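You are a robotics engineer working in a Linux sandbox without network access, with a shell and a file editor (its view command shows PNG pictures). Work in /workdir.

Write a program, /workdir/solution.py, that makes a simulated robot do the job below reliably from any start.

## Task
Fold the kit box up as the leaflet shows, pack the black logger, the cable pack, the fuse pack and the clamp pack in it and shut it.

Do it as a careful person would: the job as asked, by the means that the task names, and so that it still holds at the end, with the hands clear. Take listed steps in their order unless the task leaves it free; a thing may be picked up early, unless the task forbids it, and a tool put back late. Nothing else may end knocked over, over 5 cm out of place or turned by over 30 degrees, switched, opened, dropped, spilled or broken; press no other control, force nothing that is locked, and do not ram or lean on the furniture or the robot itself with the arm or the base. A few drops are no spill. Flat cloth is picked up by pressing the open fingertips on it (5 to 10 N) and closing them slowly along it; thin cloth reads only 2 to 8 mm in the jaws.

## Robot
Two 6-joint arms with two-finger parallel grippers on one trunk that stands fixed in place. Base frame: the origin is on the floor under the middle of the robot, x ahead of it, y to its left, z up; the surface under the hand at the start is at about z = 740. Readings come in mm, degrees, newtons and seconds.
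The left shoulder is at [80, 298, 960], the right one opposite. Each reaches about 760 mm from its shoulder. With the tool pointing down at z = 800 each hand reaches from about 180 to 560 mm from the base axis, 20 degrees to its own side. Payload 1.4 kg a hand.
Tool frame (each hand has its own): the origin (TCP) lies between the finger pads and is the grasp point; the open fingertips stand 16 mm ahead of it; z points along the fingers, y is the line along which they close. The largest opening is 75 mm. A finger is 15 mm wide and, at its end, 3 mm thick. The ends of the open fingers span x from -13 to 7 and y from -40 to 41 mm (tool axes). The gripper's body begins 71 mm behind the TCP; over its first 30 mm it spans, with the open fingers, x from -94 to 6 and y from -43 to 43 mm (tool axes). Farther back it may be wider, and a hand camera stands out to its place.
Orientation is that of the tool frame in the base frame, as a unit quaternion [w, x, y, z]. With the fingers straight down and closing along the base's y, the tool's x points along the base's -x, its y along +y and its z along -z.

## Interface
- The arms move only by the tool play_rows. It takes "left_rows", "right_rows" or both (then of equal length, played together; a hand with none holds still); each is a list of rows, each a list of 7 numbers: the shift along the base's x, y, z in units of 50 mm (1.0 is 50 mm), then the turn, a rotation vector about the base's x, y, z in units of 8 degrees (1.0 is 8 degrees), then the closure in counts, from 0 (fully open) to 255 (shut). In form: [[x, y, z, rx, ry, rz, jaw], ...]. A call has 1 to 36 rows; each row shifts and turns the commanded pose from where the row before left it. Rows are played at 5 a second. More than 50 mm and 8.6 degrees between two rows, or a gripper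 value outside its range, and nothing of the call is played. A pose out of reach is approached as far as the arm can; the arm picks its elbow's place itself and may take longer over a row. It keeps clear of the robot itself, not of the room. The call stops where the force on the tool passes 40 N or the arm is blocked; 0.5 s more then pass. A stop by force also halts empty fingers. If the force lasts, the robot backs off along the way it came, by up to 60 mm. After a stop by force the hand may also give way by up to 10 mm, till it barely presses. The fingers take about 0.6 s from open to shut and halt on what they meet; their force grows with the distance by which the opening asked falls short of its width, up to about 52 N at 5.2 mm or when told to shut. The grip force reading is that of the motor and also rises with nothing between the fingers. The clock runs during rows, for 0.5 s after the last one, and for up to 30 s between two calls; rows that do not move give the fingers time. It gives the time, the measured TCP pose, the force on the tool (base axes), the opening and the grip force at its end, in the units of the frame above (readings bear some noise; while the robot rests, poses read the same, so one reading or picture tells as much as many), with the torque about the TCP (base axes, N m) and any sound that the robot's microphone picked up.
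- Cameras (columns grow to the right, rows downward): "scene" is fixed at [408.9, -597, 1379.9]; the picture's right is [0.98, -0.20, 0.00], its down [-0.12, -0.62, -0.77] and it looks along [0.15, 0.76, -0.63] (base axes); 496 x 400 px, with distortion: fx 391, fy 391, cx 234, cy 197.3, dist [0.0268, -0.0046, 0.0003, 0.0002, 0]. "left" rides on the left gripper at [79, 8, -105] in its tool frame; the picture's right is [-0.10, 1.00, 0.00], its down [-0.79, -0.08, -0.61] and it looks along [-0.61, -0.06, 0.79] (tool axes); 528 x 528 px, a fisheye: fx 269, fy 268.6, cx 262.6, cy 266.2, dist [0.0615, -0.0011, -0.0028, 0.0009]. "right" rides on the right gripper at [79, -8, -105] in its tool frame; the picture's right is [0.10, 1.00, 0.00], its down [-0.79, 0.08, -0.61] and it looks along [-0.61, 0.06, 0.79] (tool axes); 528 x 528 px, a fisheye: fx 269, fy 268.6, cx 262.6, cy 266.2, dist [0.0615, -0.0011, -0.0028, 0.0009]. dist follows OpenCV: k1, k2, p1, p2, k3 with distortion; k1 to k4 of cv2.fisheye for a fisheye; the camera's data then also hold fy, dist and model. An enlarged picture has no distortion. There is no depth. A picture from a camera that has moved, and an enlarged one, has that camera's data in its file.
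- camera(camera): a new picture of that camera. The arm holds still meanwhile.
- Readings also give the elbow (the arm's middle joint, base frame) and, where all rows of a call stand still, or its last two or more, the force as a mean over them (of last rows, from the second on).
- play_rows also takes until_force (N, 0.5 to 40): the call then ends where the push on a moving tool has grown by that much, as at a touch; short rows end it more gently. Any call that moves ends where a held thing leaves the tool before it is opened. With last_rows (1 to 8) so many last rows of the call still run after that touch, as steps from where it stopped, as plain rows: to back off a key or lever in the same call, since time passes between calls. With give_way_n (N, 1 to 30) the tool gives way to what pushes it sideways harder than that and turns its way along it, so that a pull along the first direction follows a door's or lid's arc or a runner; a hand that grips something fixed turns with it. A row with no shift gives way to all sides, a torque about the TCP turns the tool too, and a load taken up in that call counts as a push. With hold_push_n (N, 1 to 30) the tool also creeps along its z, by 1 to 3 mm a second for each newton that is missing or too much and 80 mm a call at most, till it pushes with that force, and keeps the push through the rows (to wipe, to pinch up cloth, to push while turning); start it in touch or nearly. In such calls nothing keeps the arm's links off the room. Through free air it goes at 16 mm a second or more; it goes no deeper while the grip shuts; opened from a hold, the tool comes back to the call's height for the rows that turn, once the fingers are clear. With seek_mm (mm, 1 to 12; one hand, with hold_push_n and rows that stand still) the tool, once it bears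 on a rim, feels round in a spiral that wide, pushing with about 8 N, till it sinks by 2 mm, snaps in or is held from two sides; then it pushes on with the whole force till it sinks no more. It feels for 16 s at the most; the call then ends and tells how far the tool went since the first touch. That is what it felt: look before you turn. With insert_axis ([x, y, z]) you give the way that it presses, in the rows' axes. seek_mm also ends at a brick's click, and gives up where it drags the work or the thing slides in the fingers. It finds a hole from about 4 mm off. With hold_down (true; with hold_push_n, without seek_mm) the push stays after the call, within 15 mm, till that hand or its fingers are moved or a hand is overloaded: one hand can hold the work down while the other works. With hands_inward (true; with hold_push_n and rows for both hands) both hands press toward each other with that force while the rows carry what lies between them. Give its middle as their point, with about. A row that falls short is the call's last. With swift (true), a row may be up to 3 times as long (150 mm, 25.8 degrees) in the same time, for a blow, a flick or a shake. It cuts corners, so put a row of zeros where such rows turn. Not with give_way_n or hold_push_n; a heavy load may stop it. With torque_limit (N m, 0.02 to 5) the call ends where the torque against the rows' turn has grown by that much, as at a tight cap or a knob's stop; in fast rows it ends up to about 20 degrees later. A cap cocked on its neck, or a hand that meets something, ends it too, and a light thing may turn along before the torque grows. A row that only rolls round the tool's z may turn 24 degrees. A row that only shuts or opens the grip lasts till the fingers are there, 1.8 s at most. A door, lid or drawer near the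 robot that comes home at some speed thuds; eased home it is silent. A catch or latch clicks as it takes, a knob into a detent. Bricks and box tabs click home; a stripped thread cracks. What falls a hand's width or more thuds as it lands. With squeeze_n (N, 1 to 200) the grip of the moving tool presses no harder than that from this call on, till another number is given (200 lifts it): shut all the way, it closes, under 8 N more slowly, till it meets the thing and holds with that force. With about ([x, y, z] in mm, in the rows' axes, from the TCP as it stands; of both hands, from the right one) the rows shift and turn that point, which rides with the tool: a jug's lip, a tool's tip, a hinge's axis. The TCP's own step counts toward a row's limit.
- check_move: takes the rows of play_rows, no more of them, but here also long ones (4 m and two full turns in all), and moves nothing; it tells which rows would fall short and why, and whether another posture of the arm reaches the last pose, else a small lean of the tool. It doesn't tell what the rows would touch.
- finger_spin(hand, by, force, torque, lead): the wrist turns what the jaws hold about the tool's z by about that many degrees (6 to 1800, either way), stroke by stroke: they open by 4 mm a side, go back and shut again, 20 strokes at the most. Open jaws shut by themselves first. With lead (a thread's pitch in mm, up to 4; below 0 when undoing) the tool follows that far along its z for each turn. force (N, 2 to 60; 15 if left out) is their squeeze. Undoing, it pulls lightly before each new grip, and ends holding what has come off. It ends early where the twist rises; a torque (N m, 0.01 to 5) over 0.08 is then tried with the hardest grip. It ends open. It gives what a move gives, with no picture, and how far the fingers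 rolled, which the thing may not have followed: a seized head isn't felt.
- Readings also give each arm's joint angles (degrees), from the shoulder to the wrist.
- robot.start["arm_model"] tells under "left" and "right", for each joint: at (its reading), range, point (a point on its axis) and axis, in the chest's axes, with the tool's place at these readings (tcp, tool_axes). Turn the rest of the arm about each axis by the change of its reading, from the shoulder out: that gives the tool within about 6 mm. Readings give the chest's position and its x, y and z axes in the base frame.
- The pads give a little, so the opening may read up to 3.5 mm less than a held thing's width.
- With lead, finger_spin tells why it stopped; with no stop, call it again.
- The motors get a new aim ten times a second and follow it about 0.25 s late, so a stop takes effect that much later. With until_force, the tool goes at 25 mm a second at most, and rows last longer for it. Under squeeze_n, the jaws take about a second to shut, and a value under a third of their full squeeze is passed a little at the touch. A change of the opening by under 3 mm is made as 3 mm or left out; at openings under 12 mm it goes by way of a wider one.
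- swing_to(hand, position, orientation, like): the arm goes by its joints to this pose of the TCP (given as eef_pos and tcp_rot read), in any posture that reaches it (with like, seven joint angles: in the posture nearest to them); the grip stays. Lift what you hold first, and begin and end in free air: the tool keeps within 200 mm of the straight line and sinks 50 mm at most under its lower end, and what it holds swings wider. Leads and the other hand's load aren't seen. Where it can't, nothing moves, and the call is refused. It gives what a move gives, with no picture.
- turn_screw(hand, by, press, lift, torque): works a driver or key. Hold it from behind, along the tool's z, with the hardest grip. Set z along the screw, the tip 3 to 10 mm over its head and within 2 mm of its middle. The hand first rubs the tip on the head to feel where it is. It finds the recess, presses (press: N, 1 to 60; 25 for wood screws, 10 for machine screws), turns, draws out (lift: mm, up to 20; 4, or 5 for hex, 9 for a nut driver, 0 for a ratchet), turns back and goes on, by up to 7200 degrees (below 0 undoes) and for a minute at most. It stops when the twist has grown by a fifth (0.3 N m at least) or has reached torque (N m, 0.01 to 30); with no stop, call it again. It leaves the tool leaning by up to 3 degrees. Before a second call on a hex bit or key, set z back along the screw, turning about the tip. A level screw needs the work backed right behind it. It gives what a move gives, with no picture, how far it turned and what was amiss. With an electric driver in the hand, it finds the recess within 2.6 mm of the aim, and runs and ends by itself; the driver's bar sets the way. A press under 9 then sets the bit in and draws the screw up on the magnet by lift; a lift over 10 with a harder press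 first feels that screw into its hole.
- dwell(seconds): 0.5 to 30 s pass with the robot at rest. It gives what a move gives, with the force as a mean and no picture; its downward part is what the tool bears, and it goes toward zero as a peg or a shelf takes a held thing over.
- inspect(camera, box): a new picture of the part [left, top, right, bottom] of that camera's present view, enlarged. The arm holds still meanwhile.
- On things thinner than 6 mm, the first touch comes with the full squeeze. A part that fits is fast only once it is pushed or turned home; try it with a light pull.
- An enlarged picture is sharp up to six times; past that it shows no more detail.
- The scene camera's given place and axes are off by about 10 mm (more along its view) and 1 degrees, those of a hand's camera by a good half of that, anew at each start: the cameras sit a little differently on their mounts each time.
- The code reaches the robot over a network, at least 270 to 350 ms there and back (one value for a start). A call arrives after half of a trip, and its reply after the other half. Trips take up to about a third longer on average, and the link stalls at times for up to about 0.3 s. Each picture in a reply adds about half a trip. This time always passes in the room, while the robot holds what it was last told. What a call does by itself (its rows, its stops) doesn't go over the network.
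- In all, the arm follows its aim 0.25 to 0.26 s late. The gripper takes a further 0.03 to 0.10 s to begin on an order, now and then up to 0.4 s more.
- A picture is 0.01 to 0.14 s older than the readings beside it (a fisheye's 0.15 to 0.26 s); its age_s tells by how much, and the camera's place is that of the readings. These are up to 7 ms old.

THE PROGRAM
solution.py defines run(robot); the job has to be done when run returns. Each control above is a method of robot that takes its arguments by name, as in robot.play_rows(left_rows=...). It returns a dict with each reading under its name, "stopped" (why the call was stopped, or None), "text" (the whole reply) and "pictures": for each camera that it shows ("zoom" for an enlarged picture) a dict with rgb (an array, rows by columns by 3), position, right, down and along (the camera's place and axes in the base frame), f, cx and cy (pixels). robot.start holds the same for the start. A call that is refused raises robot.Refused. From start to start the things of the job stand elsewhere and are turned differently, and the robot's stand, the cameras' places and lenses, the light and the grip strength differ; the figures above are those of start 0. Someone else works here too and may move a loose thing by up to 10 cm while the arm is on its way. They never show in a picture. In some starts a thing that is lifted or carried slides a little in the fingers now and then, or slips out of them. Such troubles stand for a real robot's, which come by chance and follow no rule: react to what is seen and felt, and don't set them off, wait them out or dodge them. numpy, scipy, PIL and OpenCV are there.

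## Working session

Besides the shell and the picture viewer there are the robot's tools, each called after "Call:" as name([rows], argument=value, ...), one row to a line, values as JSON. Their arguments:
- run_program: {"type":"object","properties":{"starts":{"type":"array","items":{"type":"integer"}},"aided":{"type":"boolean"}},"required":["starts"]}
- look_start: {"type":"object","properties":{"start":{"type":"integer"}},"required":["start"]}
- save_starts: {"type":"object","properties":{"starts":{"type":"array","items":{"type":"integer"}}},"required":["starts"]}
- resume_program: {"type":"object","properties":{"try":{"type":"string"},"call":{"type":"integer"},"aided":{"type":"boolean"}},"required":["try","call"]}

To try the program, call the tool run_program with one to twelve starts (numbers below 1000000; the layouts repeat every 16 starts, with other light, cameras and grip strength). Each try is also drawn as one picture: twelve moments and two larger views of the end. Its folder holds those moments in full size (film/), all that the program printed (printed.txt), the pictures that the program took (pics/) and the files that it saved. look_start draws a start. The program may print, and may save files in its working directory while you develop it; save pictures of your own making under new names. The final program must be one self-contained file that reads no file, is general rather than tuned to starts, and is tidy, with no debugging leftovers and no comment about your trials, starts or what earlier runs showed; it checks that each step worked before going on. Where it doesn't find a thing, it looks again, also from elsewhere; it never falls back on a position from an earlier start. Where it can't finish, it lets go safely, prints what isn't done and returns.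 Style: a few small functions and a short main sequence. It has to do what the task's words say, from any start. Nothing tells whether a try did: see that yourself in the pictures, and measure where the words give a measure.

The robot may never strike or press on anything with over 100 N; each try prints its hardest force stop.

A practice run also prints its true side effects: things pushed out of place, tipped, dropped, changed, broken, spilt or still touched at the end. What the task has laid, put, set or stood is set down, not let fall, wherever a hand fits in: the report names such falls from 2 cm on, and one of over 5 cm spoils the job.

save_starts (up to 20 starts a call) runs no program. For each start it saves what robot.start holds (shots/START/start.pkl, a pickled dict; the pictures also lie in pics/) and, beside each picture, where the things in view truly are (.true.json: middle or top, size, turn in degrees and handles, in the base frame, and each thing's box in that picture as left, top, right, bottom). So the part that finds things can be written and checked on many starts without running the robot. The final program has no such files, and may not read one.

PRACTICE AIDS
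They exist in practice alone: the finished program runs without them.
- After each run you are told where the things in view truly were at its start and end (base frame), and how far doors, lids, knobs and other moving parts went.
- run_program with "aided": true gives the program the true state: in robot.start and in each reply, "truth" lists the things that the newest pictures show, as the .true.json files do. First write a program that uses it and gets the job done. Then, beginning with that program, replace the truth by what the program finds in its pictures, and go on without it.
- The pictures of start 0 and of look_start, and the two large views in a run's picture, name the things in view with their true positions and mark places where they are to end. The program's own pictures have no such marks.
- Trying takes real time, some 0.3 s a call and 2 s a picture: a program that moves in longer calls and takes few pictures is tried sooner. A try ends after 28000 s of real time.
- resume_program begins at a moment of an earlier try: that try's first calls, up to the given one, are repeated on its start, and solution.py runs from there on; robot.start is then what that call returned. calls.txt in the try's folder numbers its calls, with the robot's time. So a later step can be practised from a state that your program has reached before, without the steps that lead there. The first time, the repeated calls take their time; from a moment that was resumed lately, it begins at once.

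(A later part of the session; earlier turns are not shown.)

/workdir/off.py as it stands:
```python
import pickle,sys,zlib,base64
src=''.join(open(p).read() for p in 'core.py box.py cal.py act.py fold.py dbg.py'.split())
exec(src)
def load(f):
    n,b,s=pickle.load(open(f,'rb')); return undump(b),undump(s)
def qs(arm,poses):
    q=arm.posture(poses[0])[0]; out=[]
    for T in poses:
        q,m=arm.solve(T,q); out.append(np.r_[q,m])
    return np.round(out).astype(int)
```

View /workdir/v/a.png

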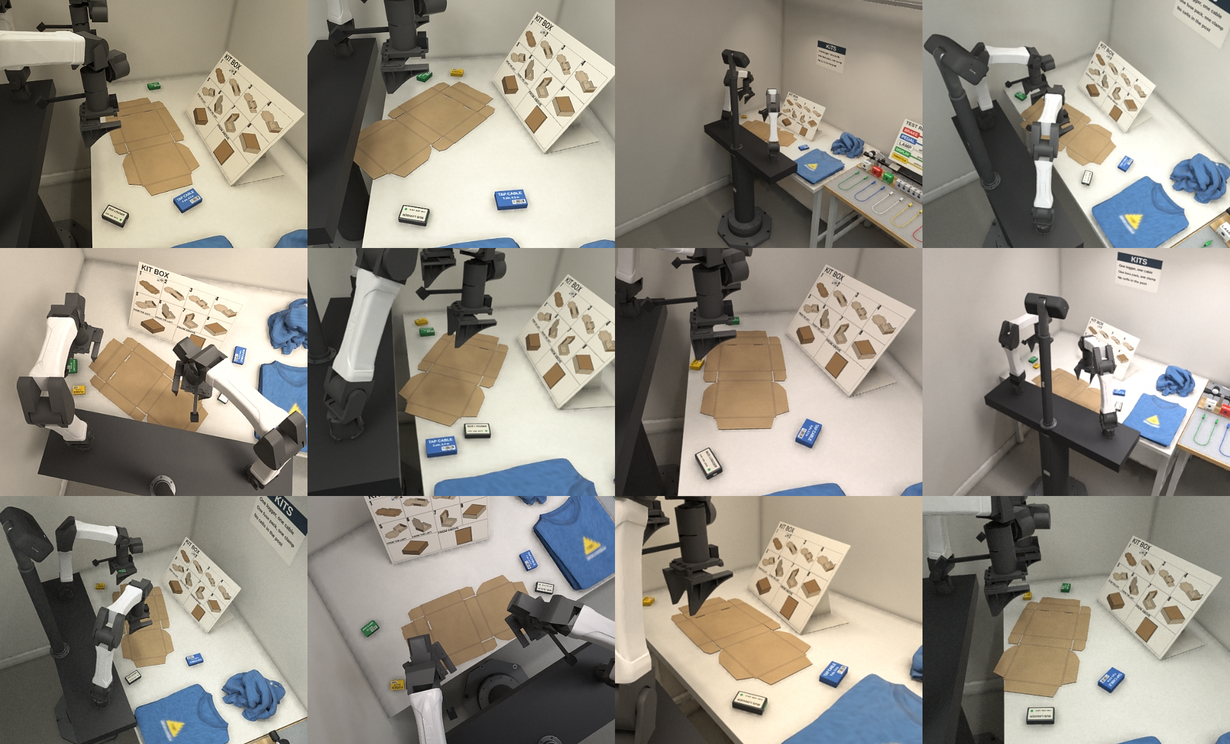

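```bash
cd /workdir && wc -l core.py box.py cal.py act.py fold.py dbg.py mk.py off.py && cat core.py
```

```text
  334 core.py
  211 box.py
   87 cal.py
   93 act.py
  358 fold.py
  110 dbg.py
   10 mk.py
   10 off.py
 1213 total
import cv2
import numpy as np
from scipy.ndimage import map_coordinates
from scipy.spatial.transform import Rotation

TABLE = 740.0
HANDS = ("left", "right")
X, Y, Z = np.eye(3)
DOWN = np.diag([-1.0, 1.0, -1.0])
TIP = 16.0
OPEN = 75.0


class Trouble(Exception):
    """A step could not be done."""


# ---------------------------------------------------------------- geometry

def vec(*v):
    return np.array(v, float)


def unit(v):
    return np.asarray(v, float) / np.linalg.norm(v)


def sin(a):
    return np.sin(np.radians(a))


def cos(a):
    return np.cos(np.radians(a))


def rot(v):
    """Rotation matrix of a rotation vector in degrees."""
    return cv2.Rodrigues(np.radians(np.asarray(v, float)))[0]


def rotvec(R):
    return np.degrees(cv2.Rodrigues(np.ascontiguousarray(R))[0].ravel())


def frame(p=(0, 0, 0), R=np.eye(3)):
    T = np.eye(4)
    T[:3, :3], T[:3, 3] = R, p
    return T


def inverse(T):
    return frame(-T[:3, :3].T @ T[:3, 3], T[:3, :3].T)


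def apply(T, P):
    return np.asarray(P, float) @ T[:3, :3].T + T[:3, 3]


def turn_about(point, v):
    R = rot(v)
    return frame(point - R @ point, R)


def nudge(x):
    return frame(x[:3], rot(x[3:6]))


def gap(A, B):
    """Shift and turn that take frame A to frame B."""
    return np.r_[B[:3, 3] - A[:3, 3], rotvec(B[:3, :3] @ A[:3, :3].T)]


def blend(A, B, t):
    d = gap(A, B) * t
    return frame(A[:3, 3] + d[:3], rot(d[3:]) @ A[:3, :3])


def tool(point, along, camera_side, at=(0, 0, 0)):
    """Fingertip frame that points `along` and has its own point `at` on `point`."""
    z = unit(along)
    x = unit(camera_side - z * (z @ camera_side))
    R = np.c_[x, np.cross(z, x), z]
    return frame(point - R @ np.asarray(at, float), R)


def minimise(misses, x):
    """Least squares that gives little weight to misses of more than a few units."""
    for scale in (100, 10, 3):
        r = misses(x)
        J = np.stack([misses(x + 0.02 * e) - r for e in np.eye(len(x))], 1) / 0.02
        step = np.zeros(len(x))
        for _ in range(5):
            w = 1 / (1 + ((r + J @ step) / scale) ** 2)
            step = -np.linalg.solve(J.T @ (J * w[:, None]), J.T @ (w * r))
        x = x + step
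    return x


# ---------------------------------------------------------------- arms

class Arm:
    """Kinematics of one arm. All its frames have their origin between the fingertips."""

    SLIP = vec(0.47, 0.6, 1.0, 1.2, 1.05, 0.8)
    SAG = vec(0, 0.3, 0, 0.1, 0, 0)
    STIFF = np.radians(vec(88, 88, 88, 16, 16, 16))
    PLAY = 0.11

    def __init__(self, name, start):
        model, chest = start["arm_model"][name], vec(*start["chest position"])
        used = [0, 1, 3, 4, 5, 6]
        self.name = name
        self.home = np.array(model["at"])[used]
        self.limits = np.array(model["range"])[used] + [2.5, -2.5]
        self.points = np.array(model["point"])[used] + chest
        self.axes = np.array([unit(model["axis"][j]) for j in used])
        axes = np.array(model["tool_axes"])
        self.rest = tool(chest + model["tcp"], axes[2], axes[0], (0, 0, -TIP))
        self.offsets = np.zeros(6)
        self.push = np.zeros(3)
        self.read(start)
        self.aim = self.q.copy()
        self.jaw = self.width
        self.mount = inverse(self.forward(self.q)) @ camera_frame(start["pictures"][name])

    def read(self, reply):
        self.q = np.array(reply[self.name + "_joint angles"])[[0, 1, 3, 4, 5, 6]]
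        self.width = reply[self.name + "_gripper_width"]
        self.force = vec(*reply[self.name + "_contact_force"])

    def chain(self, q):
        T, points, axes = np.eye(4), [], []
        for point, axis, angle in zip(self.points, self.axes, q - self.home):
            points.append(apply(T, point))
            axes.append(T[:3, :3] @ axis)
            T = T @ turn_about(point, axis * angle)
        return T @ self.rest, np.array(points), np.array(axes)

    def forward(self, q):
        return self.chain(q)[0]

    def jacobian(self, q):
        T, points, axes = self.chain(q)
        return T, np.vstack([np.radians(np.cross(axes, T[:3, 3] - points)).T, axes.T])

    def lead(self):
        """How much of each joint's friction its command takes up, and which way."""
        return np.clip((self.aim + self.SAG - self.q) / self.friction(self.q), -1, 1)

    def link_angles(self):
        """Joint angles of the links: the readings less the play in the gears."""
        return self.q - self.PLAY * self.lead()

    def pose(self):
        return self.forward(self.link_angles() + self.offsets)

    def place(self):
        """Where the hand is, or where it was sent if it is pressing and so bent."""
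        return self.forward(self.plan + self.offsets) if self.push.any() else self.pose()

    def solve(self, T, q):
        """Joint readings near q that put the fingertips at T, and the miss in mm."""
        weight = vec(1, 1, 1, 2, 2, 2)
        for _ in range(40):
            now, J = self.jacobian(q + self.offsets)
            miss, J = gap(now, T) * weight, J * weight[:, None]
            stuck = np.zeros(6, bool)
            for _ in range(2):
                K = J * ~stuck
                step = np.linalg.solve(K.T @ K + 0.02 * np.eye(6), K.T @ miss)
                stuck = ((q <= self.limits[:, 0]) & (step < 0)) | ((q >= self.limits[:, 1]) & (step > 0))
                if not stuck.any():
                    break
            q = np.clip(q + step * min(1, 15 / max(abs(step).max(), 1e-9)), *self.limits.T)
            if abs(step).max() < 0.02:
                break
        return q, np.linalg.norm(gap(self.forward(q + self.offsets), T) * weight)

    def posture(self, T):
        """Joint readings for T, found from the usual elbow-up posture."""
        d = T[:3, 3] - self.points[0]
        swing = np.degrees(np.arctan2(d[1], d[0])) * self.axes[0, 2]
        return self.solve(T, vec(swing, 35, 85, 55, 90, 0))

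    def path(self, stops, step, turn):
        """Joint readings, jaw opening and push for each row along the stops.

        A hand that is pressing goes on from where it was sent, since its links are bent."""
        if not self.push.any():
            self.plan = self.q
            self.way = self.lead()
        q, T, jaw, push = self.plan, self.forward(self.plan + self.offsets), self.jaw, self.push
        rows = []
        for stop in stops:
            d = gap(T, stop.pose)
            n = max(1, int(np.ceil(max(np.linalg.norm(d[:3]) / step, np.linalg.norm(d[3:]) / turn))))
            q0, q1 = q, self.posture(stop.pose)[0] if stop.free else None
            jaw0, jaw = jaw, jaw if stop.jaw is None else stop.jaw
            if stop.free:
                n = max(n, int(abs(q1 - q0).max() / 7) + 1)
            for t in np.arange(1, n + 1) / n:
                q = q0 + t * (q1 - q0) if stop.free else self.solve(blend(T, stop.pose, t), q)[0]
                rows.append((q, jaw0 + t * (jaw - jaw0), push + t * (stop.push - push)))
            T, push = stop.pose, stop.push
        self.push = push
        return rows

    def friction(self, q):
        """How far each joint's command has to lead it. The shoulder's friction grows with the reach."""
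        points = self.chain(q)[1]
        return self.SLIP + vec(0, np.linalg.norm((points[4] - points[1])[:2]) / 330, 0, 0, 0, 0)

    def aims(self, path):
        """Joint commands that lead the wanted angles by the joints' friction and load."""
        out = []
        for q, jaw, push in path:
            moving = abs(q - self.plan) > 0.1
            self.way = np.where(moving, np.sign(q - self.plan), self.way * 0.7)
            self.plan = np.where(moving, q, self.plan)
            torque = np.degrees(self.jacobian(q)[1][:3].T @ push) / 1000
            lead = np.where(moving | (abs(torque) < 0.02), self.way, np.tanh(torque / self.STIFF))
            out.append((q - self.SAG + lead * self.friction(q) + torque / self.STIFF, jaw))
        return out

    def rows(self, aims):
        """Rows for play_rows, split where one would be too long."""
        tcp, out = frame((0, 0, -TIP)), []
        for q, jaw in aims:
            d = gap(self.forward(self.aim) @ tcp, self.forward(q) @ tcp)
            n = int(max(np.linalg.norm(d[:3]) / 49, np.linalg.norm(d[3:]) / 8.4)) + 1
            counts = float(np.clip(255 * (1 - jaw / OPEN), 0, 255))
            out.append([[*map(float, d / n / [50, 50, 50, 8, 8, 8]), counts]] * n)
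            self.aim, self.jaw = q, jaw
        return out


class Stop:
    """A place on a hand's way: its frame, jaw opening and the force that it exerts there."""

    def __init__(self, pose, jaw=None, push=(0, 0, 0), free=False):
        self.pose, self.jaw, self.push, self.free = pose, jaw, np.asarray(push, float), free


class Body:
    """Both arms and the calls that move them."""

    def __init__(self, robot):
        self.robot = robot
        self.arms = {h: Arm(h, robot.start) for h in HANDS}
        self.reply = robot.start
        self.unsure = set()

    def play(self, aims, **options):
        count = max(len(a) for a in aims.values())
        groups = {h: self.arms[h].rows(a + a[-1:] * (count - len(a))) for h, a in aims.items()}
        rows = {h: [] for h in aims}
        for i in range(count):
            n = max(len(g[i]) for g in groups.values())
            for h, g in groups.items():
                rows[h] += [[v * len(g[i]) / n for v in g[i][0][:6]] + g[i][0][6:]] * n
        total = len(next(iter(rows.values())))
        for i in range(0, total, 36):
            self.reply = self.robot.play_rows(**{h + "_rows": r[i:i + 36] for h, r in rows.items()}, **options)
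            for arm in self.arms.values():
                arm.read(self.reply)
            if self.reply["stopped"] or "out of reach" in self.reply["text"]:
                why = self.reply["stopped"] or "a pose was out of reach"
                for hand in HANDS:
                    self.resync(hand)
                raise Trouble(why)

    def move(self, ways, step=30, turn=6, rest=1, **options):
        """Take each named hand along its stops."""
        aims = {h: self.arms[h].aims(self.arms[h].path(stops, step, turn)) for h, stops in ways.items()}
        self.play({h: a + a[-1:] * rest for h, a in aims.items()}, **options)

    def resync(self, hand):
        """Command the pose that the hand has, so that its command is known exactly."""
        arm = self.arms[hand]
        arm.aim, arm.push, tcp = arm.q, np.zeros(3), arm.forward(arm.q) @ frame(-Z * TIP)
        try:
            self.reply = self.robot.swing_to(hand=hand, position=tcp[:3, 3].tolist(), like=self.reply[hand + "_joint angles"],
                                             orientation=np.roll(Rotation.from_matrix(tcp[:3, :3]).as_quat(), 1).tolist())
        except self.robot.Refused:
            self.unsure.add(hand)
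        arm.read(self.reply)

    def picture(self, hand):
        arm = self.arms[hand]
        shot = dict(self.robot.camera(camera=hand)["pictures"][hand])
        shot.update(hand=hand, q=arm.link_angles(), width=arm.width)
        return shot

    def eye(self, shot):
        """Where the hand camera stood for this picture."""
        arm = self.arms[shot["hand"]]
        return arm.forward(shot["q"] + arm.offsets) @ arm.mount


# ---------------------------------------------------------------- pictures

def camera_frame(shot):
    return tool(vec(*shot["position"]), vec(*shot["along"]), vec(*shot["right"]))


def project(shot, P):
    """Pixels of points that are given in the camera's own frame."""
    r = np.hypot(P[..., 0], P[..., 1]) + 1e-9
    t = np.arctan2(r, P[..., 2])
    s = t * np.polyval(np.r_[np.array(shot["dist"])[::-1], 1], t * t) / r
    return np.stack([shot["cx"] + shot["f"] * P[..., 0] * s, shot["cy"] + shot["fy"] * P[..., 1] * s], -1)


def sample(image, xy):
    return map_coordinates(image, [xy[..., 1], xy[..., 0]], order=1)


def balanced(shot):
    """The picture scaled so that the table reads white."""
    rgb = shot["rgb"].astype("f4")
    level = rgb.sum(2)
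    bright = rgb[level >= np.percentile(level, 80)]
    tint = (bright[:, 0] - bright[:, 2]) / bright.sum(1)
    return rgb / np.median(bright[tint <= np.percentile(tint, 30)], 0)


def top_view(shot, eye, xs, ys, height=0):
    """The picture laid out on a level plane (rows along x, columns along y), and where it is valid."""
    P = np.stack([*np.meshgrid(xs, ys, indexing="ij"), np.full((len(xs), len(ys)), TABLE + height)], -1)
    xy = project(shot, apply(inverse(eye), P)).astype("f4")
    inside = (np.hypot(*np.moveaxis(xy - [shot["cx"], shot["cy"]], -1, 0)) < 290) & (xy.min(2) > 1) & (xy.max(2) < 526)
    return cv2.remap(balanced(shot), xy[..., 0], xy[..., 1], cv2.INTER_LINEAR), inside
```

```bash
cd /workdir && cat box.py cal.py
```

```text
# ---------------------------------------------------------------- the box

CARD = 3.0
NEAR, FAR = -1, 1


def both_halves(half):
    return half + [(-x, y) for x, y in half[::-1]]


def panel_table():
    """For each panel: its parent, the way out from its crease, the crease's distance, its outline."""
    panels = {
        "base": (None, Y, 0, both_halves([(91.4, 86.5), (91.4, -86.5)])),
        "front": ("base", Y, 86.5, both_halves([(93.1, 135.6), (93.1, 86.5)])),
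        "top": ("front", Y, 135.6, both_halves([(89.2, 142.5), (93.1, 135.6)])),
        "inner": ("top", Y, 142.5, both_halves([(32, 189.9), (35, 193.2), (65, 193.2), (68, 189.9), (86.1, 189.9),
                                                (89, 142.5)])),
        "back": ("base", -Y, 86.5, both_halves([(92, -86.5), (92, -135.5)])),
        "lid": ("back", -Y, 135.5, both_halves([(88, -135.5), (88, -298.6)])),
        "flap": ("lid", -Y, 298.6, both_halves([(83.2, -298.6), (70.7, -341.2)]))}
    for s in (NEAR, FAR):
        for name, parent, out, crease, outline in (
                ("side", "base", X * s, 91.4, [(91.4, 84.3), (140.8, 84.3), (140.8, -84.3), (91.4, -84.3)]),
                ("front ear", ("side", s), Y, 83.2, [(95, 143.9), (128.8, 143.9), (139, 123.7), (139, 83.2), (95, 83.2)]),
                ("back ear", ("side", s), -Y, 83.2,
                 [(95.3, -83.2), (139.1, -83.2), (139.1, -120.6), (129.3, -140), (95.3, -140)]),
                ("wing", "lid", X * s, 87, [(87, -142.3), (96, -144), (104, -149.7), (114.4, -162), (128.6, -186.9),
                                            (128.6, -277.5), (87, -293.8)])):
            panels[name, s] = (parent, out, crease, [(x * s, y) for x, y in outline][::s])
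    return panels


PANELS = panel_table()


def rim(outline):
    """Points round an outline on both faces of the card, and a millimetre along the rim from each."""
    corners, points = np.array(outline, float), []
    for a, b in zip(corners, np.roll(corners, -1, 0)):
        n = int(np.linalg.norm(b - a) / 7) + 1
        points += [(p, p + unit(b - a)) for p in a + np.outer((np.arange(n) + 0.5) / n, b - a)]
    points = np.array(points)
    return np.stack([np.dstack([points, np.full(points.shape[:2], z)]) for z in (0, CARD)], 1)


RIMS = {name: rim(panel[3]) for name, panel in PANELS.items()}
CUTS = np.cumsum([len(r) for r in RIMS.values()])[:-1]


class Box:
    """Where the box stands and how far each crease is bent.

    Its own x runs away from the robot and its y toward the front wall. Points are named by
    where they lie on the flat blank."""

    def __init__(self, pose, angles=None):
        self.pose = pose
        self.angles = dict(angles or dict.fromkeys(PANELS, 0.0))

    def bent(self, angles):
        return Box(self.pose, {**self.angles, **angles})

    def frames(self):
        frames = {None: self.pose}
        for name, (parent, out, crease, _) in PANELS.items():
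            axis = vec(out[1], -out[0], 0)
            frames[name] = frames[parent] @ turn_about(out * crease + Z * CARD / 2, axis * self.angles[name])
        return frames

    def at(self, x, y, z, panel="base"):
        return apply(self.frames()[panel], (x, y, z))

    def way(self, x, y, z, panel="base"):
        return self.frames()[panel][:3, :3] @ vec(x, y, z)

    def rims(self):
        frames = self.frames()
        return np.concatenate([apply(frames[name], RIMS[name]) for name in PANELS])

    def changed(self, x, creases):
        return Box(self.pose @ nudge(x), {**self.angles, **{c: self.angles[c] + d for c, d in zip(creases, x[6:])}})


def silhouette(pixels, shape, scale=1.0):
    mask = np.zeros(shape, "u1")
    for part in np.split(np.round(pixels[:, :, 0] * scale * 8).astype("i4"), CUTS):
        for face in (0, 1):
            cv2.fillPoly(mask, [np.ascontiguousarray(part[:, face])], 1, shift=3)
    return mask


def in_lens(shot, xy):
    return (np.hypot(xy[..., 0] - shot["cx"], xy[..., 1] - shot["cy"]) < 288) & (xy.min(-1) > 1) & (xy.max(-1) < 526)


def card_votes(rgb):
    """1 for bare card, -1 for what is plainly something else, 0 where it is too dark to tell."""
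    red, green, blue = np.moveaxis(rgb, -1, 0)
    brown = ((red - blue) > 0.11 * rgb.sum(-1)) & (red > green) & (blue > 0.3 * red)
    return np.where(brown, 1.0, -1.0).astype("f4") * (rgb.max(-1) > 0.33)


def overlap(shot, eye, box):
    """How well the model covers the card in a picture."""
    if "votes" not in shot:
        shot["votes"] = cv2.resize(card_votes(balanced(shot)), None, fx=0.5, fy=0.5, interpolation=cv2.INTER_AREA)
    pixels = project(shot, apply(inverse(eye), box.rims())) - 0.5
    return float((silhouette(pixels, shot["votes"].shape, 0.5) * shot["votes"]).sum())


def edge_misses(shot, pixels, reach):
    """For the model's silhouette: which rim points make it, their normals, and how far off the real edge lies."""
    rgb = balanced(shot)
    brown, light = cv2.GaussianBlur(rgb[..., 0] - rgb[..., 2], (0, 0), 0.7), rgb.mean(2)
    mask, along = silhouette(pixels, light.shape).astype("f4"), pixels[:, 0, 1] - pixels[:, 0, 0]
    out = along[:, ::-1] * [1, -1] / (np.linalg.norm(along, axis=1)[:, None] + 1e-9)
    middle = pixels[:, :, 0].mean(1)
    out *= np.sign(sample(mask, middle - 7 * out) - sample(mask, middle + 7 * out) + 1e-3)[:, None]
    i, face = np.arange(len(out)), (((pixels[:, 1, 0] - pixels[:, 0, 0]) * out).sum(1) > 0).astype(int)
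    xy = pixels[i, face, 0]
    edge = in_lens(shot, xy) & (sample(mask, xy + 2 * out) + sample(mask, xy + 6 * out) < 0.5)
    edge &= (sample(mask, xy - 4 * out) > 0.5) & (np.linalg.norm(along, axis=1) > 0.15)
    s = np.arange(-reach - 4, reach + 4.1, 0.5)
    line = xy[:, None] + s[:, None] * out[:, None]
    profile = sample(brown, line)
    drop = (profile[:, 6:-10] - profile[:, 10:-6]) * (sample(light, line)[:, 16:] > 0.4)
    k = drop[:, 1:-1].argmax(1) + 1
    a, b, c = drop[i, k - 1], drop[i, k], drop[i, k + 1]
    miss = s[8:-8][k] + 0.25 * np.clip((a - c) / (a - 2 * b + c - 1e-9), -1, 1)
    use = edge & (b > 0.06)
    return (i[use], face[use], 0), out[use], miss[use], int(edge.sum())


def fit_edges(views, box, creases, doubt, reaches):
    """Fit the box's place and these creases to its edges. `doubt` is how far each may be off.

    Gives the box, the number of rim points that met an edge and of those in view, and the covariance."""
    total, prior = np.zeros(len(doubt)), np.diag(1 / np.asarray(doubt, float) ** 2)
    for reach in np.repeat(reaches, 2):
        rims = [box.changed(x, creases).rims() for x in np.vstack([0 * total, 0.02 * np.eye(len(total))])]
        J, misses, in_view = [], [], 0
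        for shot, eye in views:
            pixels = project(shot, apply(inverse(eye), np.array(rims)))
            index, out, miss, count = edge_misses(shot, pixels[0], reach)
            J.append(np.stack([((p[index] - pixels[0][index]) * out).sum(1) / 0.02 for p in pixels[1:]], 1))
            misses.append(miss)
            in_view += count
        J, misses, x = np.vstack(J), np.concatenate(misses), 0 * total
        for _ in range(6):
            w = 1 / (1 + ((misses - J @ x) * 4 / reach) ** 2) ** 2
            x = np.linalg.solve(J.T @ (J * w[:, None]) + prior, J.T @ (w * misses) - prior @ total)
        box, total = box.changed(x, creases), total + x
    good = abs(misses - J @ x) < 1.2
    return box, int(good.sum()), in_view, np.linalg.inv(J[good].T @ J[good] / 0.4 ** 2 + prior)


def search(views, box, ranges, shift):
    """Bring the model near to what the pictures show by trying out places and angles."""
    def score(b):
        return sum(overlap(shot, eye, b) for shot, eye in views)

    expected = box.angles
    for size in (shift, shift / 2, 6, 3):
        for name, (low, high) in ranges.items():
            box = max((box.bent({name: a}) for a in np.linspace(low, high, int((high - low) / 4) + 2)),
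                      key=lambda b: score(b) - 0.5 * abs(b.angles[name] - expected[name]))
        for axis in np.eye(6)[[0, 1, 5, 0, 1]] * [1, 1, 1, 1, 1, 0.35]:
            box = max((box.changed(axis * d, ()) for d in np.linspace(-size, size, 9)), key=score)
    return box


def levelled(T):
    return frame((T[0, 3], T[1, 3], TABLE), rot(Z * yaw_of(T)))


def yaw_of(T):
    return np.degrees(np.arctan2(T[1, 0], T[0, 0]))


def track(body, box, shots, ranges=None):
    """Update the box from pictures. `ranges` bounds the creases that may have moved much."""
    views, ranges = [(shot, body.eye(shot)) for shot in shots], ranges or {}
    creases = [c for c in PANELS if c in ranges or abs(box.angles[c]) > 2]
    doubt = [50, 50, 0.3, 0.1, 0.1, 20] + [10 if c in ranges else 3 for c in creases]
    for shift in (16, 120):
        found, good, in_view, _ = fit_edges(views, search(views, box, ranges, shift), creases, doubt, (10, 6, 4))
        if good > max(25, 0.45 * in_view):
            box.pose, box.angles, box.fit = levelled(found.pose), found.angles, (good, in_view)
            return True
    box.fit = (good, in_view)
    return False


def find_blank(body, shots):
    """Rough place of the flat blank, from its brown shape on the table."""
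    cell = 5
    xs, ys = np.arange(0, 900, cell), np.arange(-600, 700, cell)
    votes = np.zeros((len(xs), len(ys)), "f4")
    for shot in shots:
        rgb, inside = top_view(shot, body.eye(shot), xs, ys)
        votes += card_votes(rgb) * inside
    best = (-np.inf,)
    for yaw in range(-180, 180, 3):
        shape = silhouette(Box(frame(R=rot(Z * yaw))).rims()[..., 1::-1] / cell + 75, (151, 151))
        score = cv2.filter2D(votes, -1, shape.astype("f4"), borderType=cv2.BORDER_CONSTANT)
        i, j = np.unravel_index(score.argmax(), score.shape)
        best = max(best, (score[i, j], xs[i], ys[j], yaw))
    return Box(frame((best[1], best[2], TABLE), rot(Z * best[3])))


# ---------------------------------------------------------------- calibration

def fingertips(shots, mount):
    """Pixels of the two open fingertips, which stay dark in all of these pictures."""
    gray = np.max([balanced(s).mean(2) for s in shots], 0)
    found = []
    for x0, y0 in project(shots[0], apply(inverse(mount), FINGERTIPS)).astype(int) - 35:
        part = gray[y0:y0 + 85, x0:x0 + 70]
        level = (np.percentile(part[-12:], 10) + np.median(part[:30])) / 2
        dark = cv2.resize(part, None, fx=4, fy=4, interpolation=cv2.INTER_CUBIC) < level
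        labels = cv2.connectedComponents(dark.astype("u1"))[1]
        rows, columns = np.nonzero(labels == np.bincount(labels[-1][labels[-1] > 0]).argmax())
        found.append([x0 + (columns[rows < rows.min() + 8].mean() + 0.5) / 4 - 0.5, y0 + rows.min() / 4 - 0.5])
    return np.array(found)


FINGERTIPS = np.array([[6.5, -39.6, 0], [6.5, 39.6, 0]])


def whitening(seen, spread):
    """Weights for the miss of a camera's frame, from the spread of the blank's fit and the arm's own scatter."""
    J = np.stack([gap(np.eye(4), inverse(seen) @ nudge(0.01 * e) @ seen) for e in np.eye(6)], 1) / 0.01
    return np.linalg.cholesky(np.linalg.inv(J @ spread @ J.T + np.diag([1.0] * 3 + [0.2 ** 2] * 3))).T


def calibrate(body, shots, blank):
    """Fit joint offsets, camera mounts and the blank's place to pictures of the blank."""
    arms = [body.arms[h] for h in HANDS]
    tips = [fingertips([s for s in shots if s["hand"] == a.name], a.mount) for a in arms]
    lens = [next(s for s in shots if s["hand"] == a.name) for a in arms]
    views = [s for s in shots if s["count"] > 60]
    whiten = [whitening(s["seen"], s["spread"]) for s in views]
    prior = np.r_[np.tile([1, 2, 2, 3, 3, 3, 6, 6, 6, 0.6, 0.6, 0.6], 2), 1e3, 1e3, 1, 1e3]

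    def place(x):
        return blank @ nudge(np.r_[x[24:27], 0, 0, x[27]])

    def misses(x):
        mounts = [a.mount @ nudge(x[12 * i + 6:]) for i, a in enumerate(arms)]
        out = [x / prior]
        for i in (0, 1):
            out.append((project(lens[i], apply(inverse(mounts[i]), FINGERTIPS)) - tips[i]).ravel() / 0.4)
        for shot, W in zip(views, whiten):
            i = HANDS.index(shot["hand"])
            eye = arms[i].forward(shot["q"] + x[12 * i:12 * i + 6]) @ mounts[i]
            out.append(W @ gap(np.eye(4), inverse(place(x) @ shot["seen"]) @ eye))
        return np.concatenate(out)

    x = minimise(misses, np.zeros(28))
    left_over = misses(x)
    for i, arm in enumerate(arms):
        arm.offsets, arm.mount = x[12 * i:12 * i + 6], arm.mount @ nudge(x[12 * i + 6:])
    return place(x), left_over


def side_of(hand):
    return 1 if hand == "left" else -1


def parked(hand):
    return tool(vec(290, 270 * side_of(hand), 950), -Z, -X)


def survey(body):
    """Look at the flat blank from several sides and calibrate both arms on it."""
    shots = [dict(body.robot.start["pictures"][h], hand=h, q=body.arms[h].q) for h in HANDS]
    box = find_blank(body, shots)
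    views = [(330, 130, 130, 0, 0, 75), (400, 20, 110, 25, 15, 20), (480, 100, 130, 30, -20, -50),
             (460, 200, 100, 5, 20, 40), (330, 210, 150, -10, -20, -70), (360, 60, 90, 15, -25, -20)]
    body.move({h: [Stop(parked(h), OPEN)] for h in HANDS})
    for hand in HANDS:
        s = side_of(hand)
        for x, y, height, forward, sideways, roll in views:
            place = vec(x, y * s, TABLE + height)
            d = place - body.arms[hand].points[0]
            R = rot(Z * np.degrees(np.arctan2(d[1], d[0]))) @ rot((sideways * s, -forward, 0)) @ rot(Z * roll * s) @ DOWN
            body.move({hand: [Stop(frame(place, R), free=True)]}, step=45, turn=8, rest=2)
            shots.append(body.picture(hand))
        body.move({hand: [Stop(parked(hand), free=True)]}, step=45, turn=8)
    for shot in shots:
        eye = body.eye(shot)
        found, shot["count"], _, shot["spread"] = fit_edges([(shot, eye)], box, (), [30] * 3 + [6] * 3, (30, 18, 10, 5, 3))
        shot["seen"] = inverse(found.pose) @ eye
    box.pose, left_over = calibrate(body, shots, box.pose)
    pickle.dump(shots, open("shots.pkl", "wb"))
    print([s["count"] for s in shots], left_over[28:36], left_over[36:].reshape(-1, 6).std(0), [a.offsets for a in body.arms.values()])
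    return box
```

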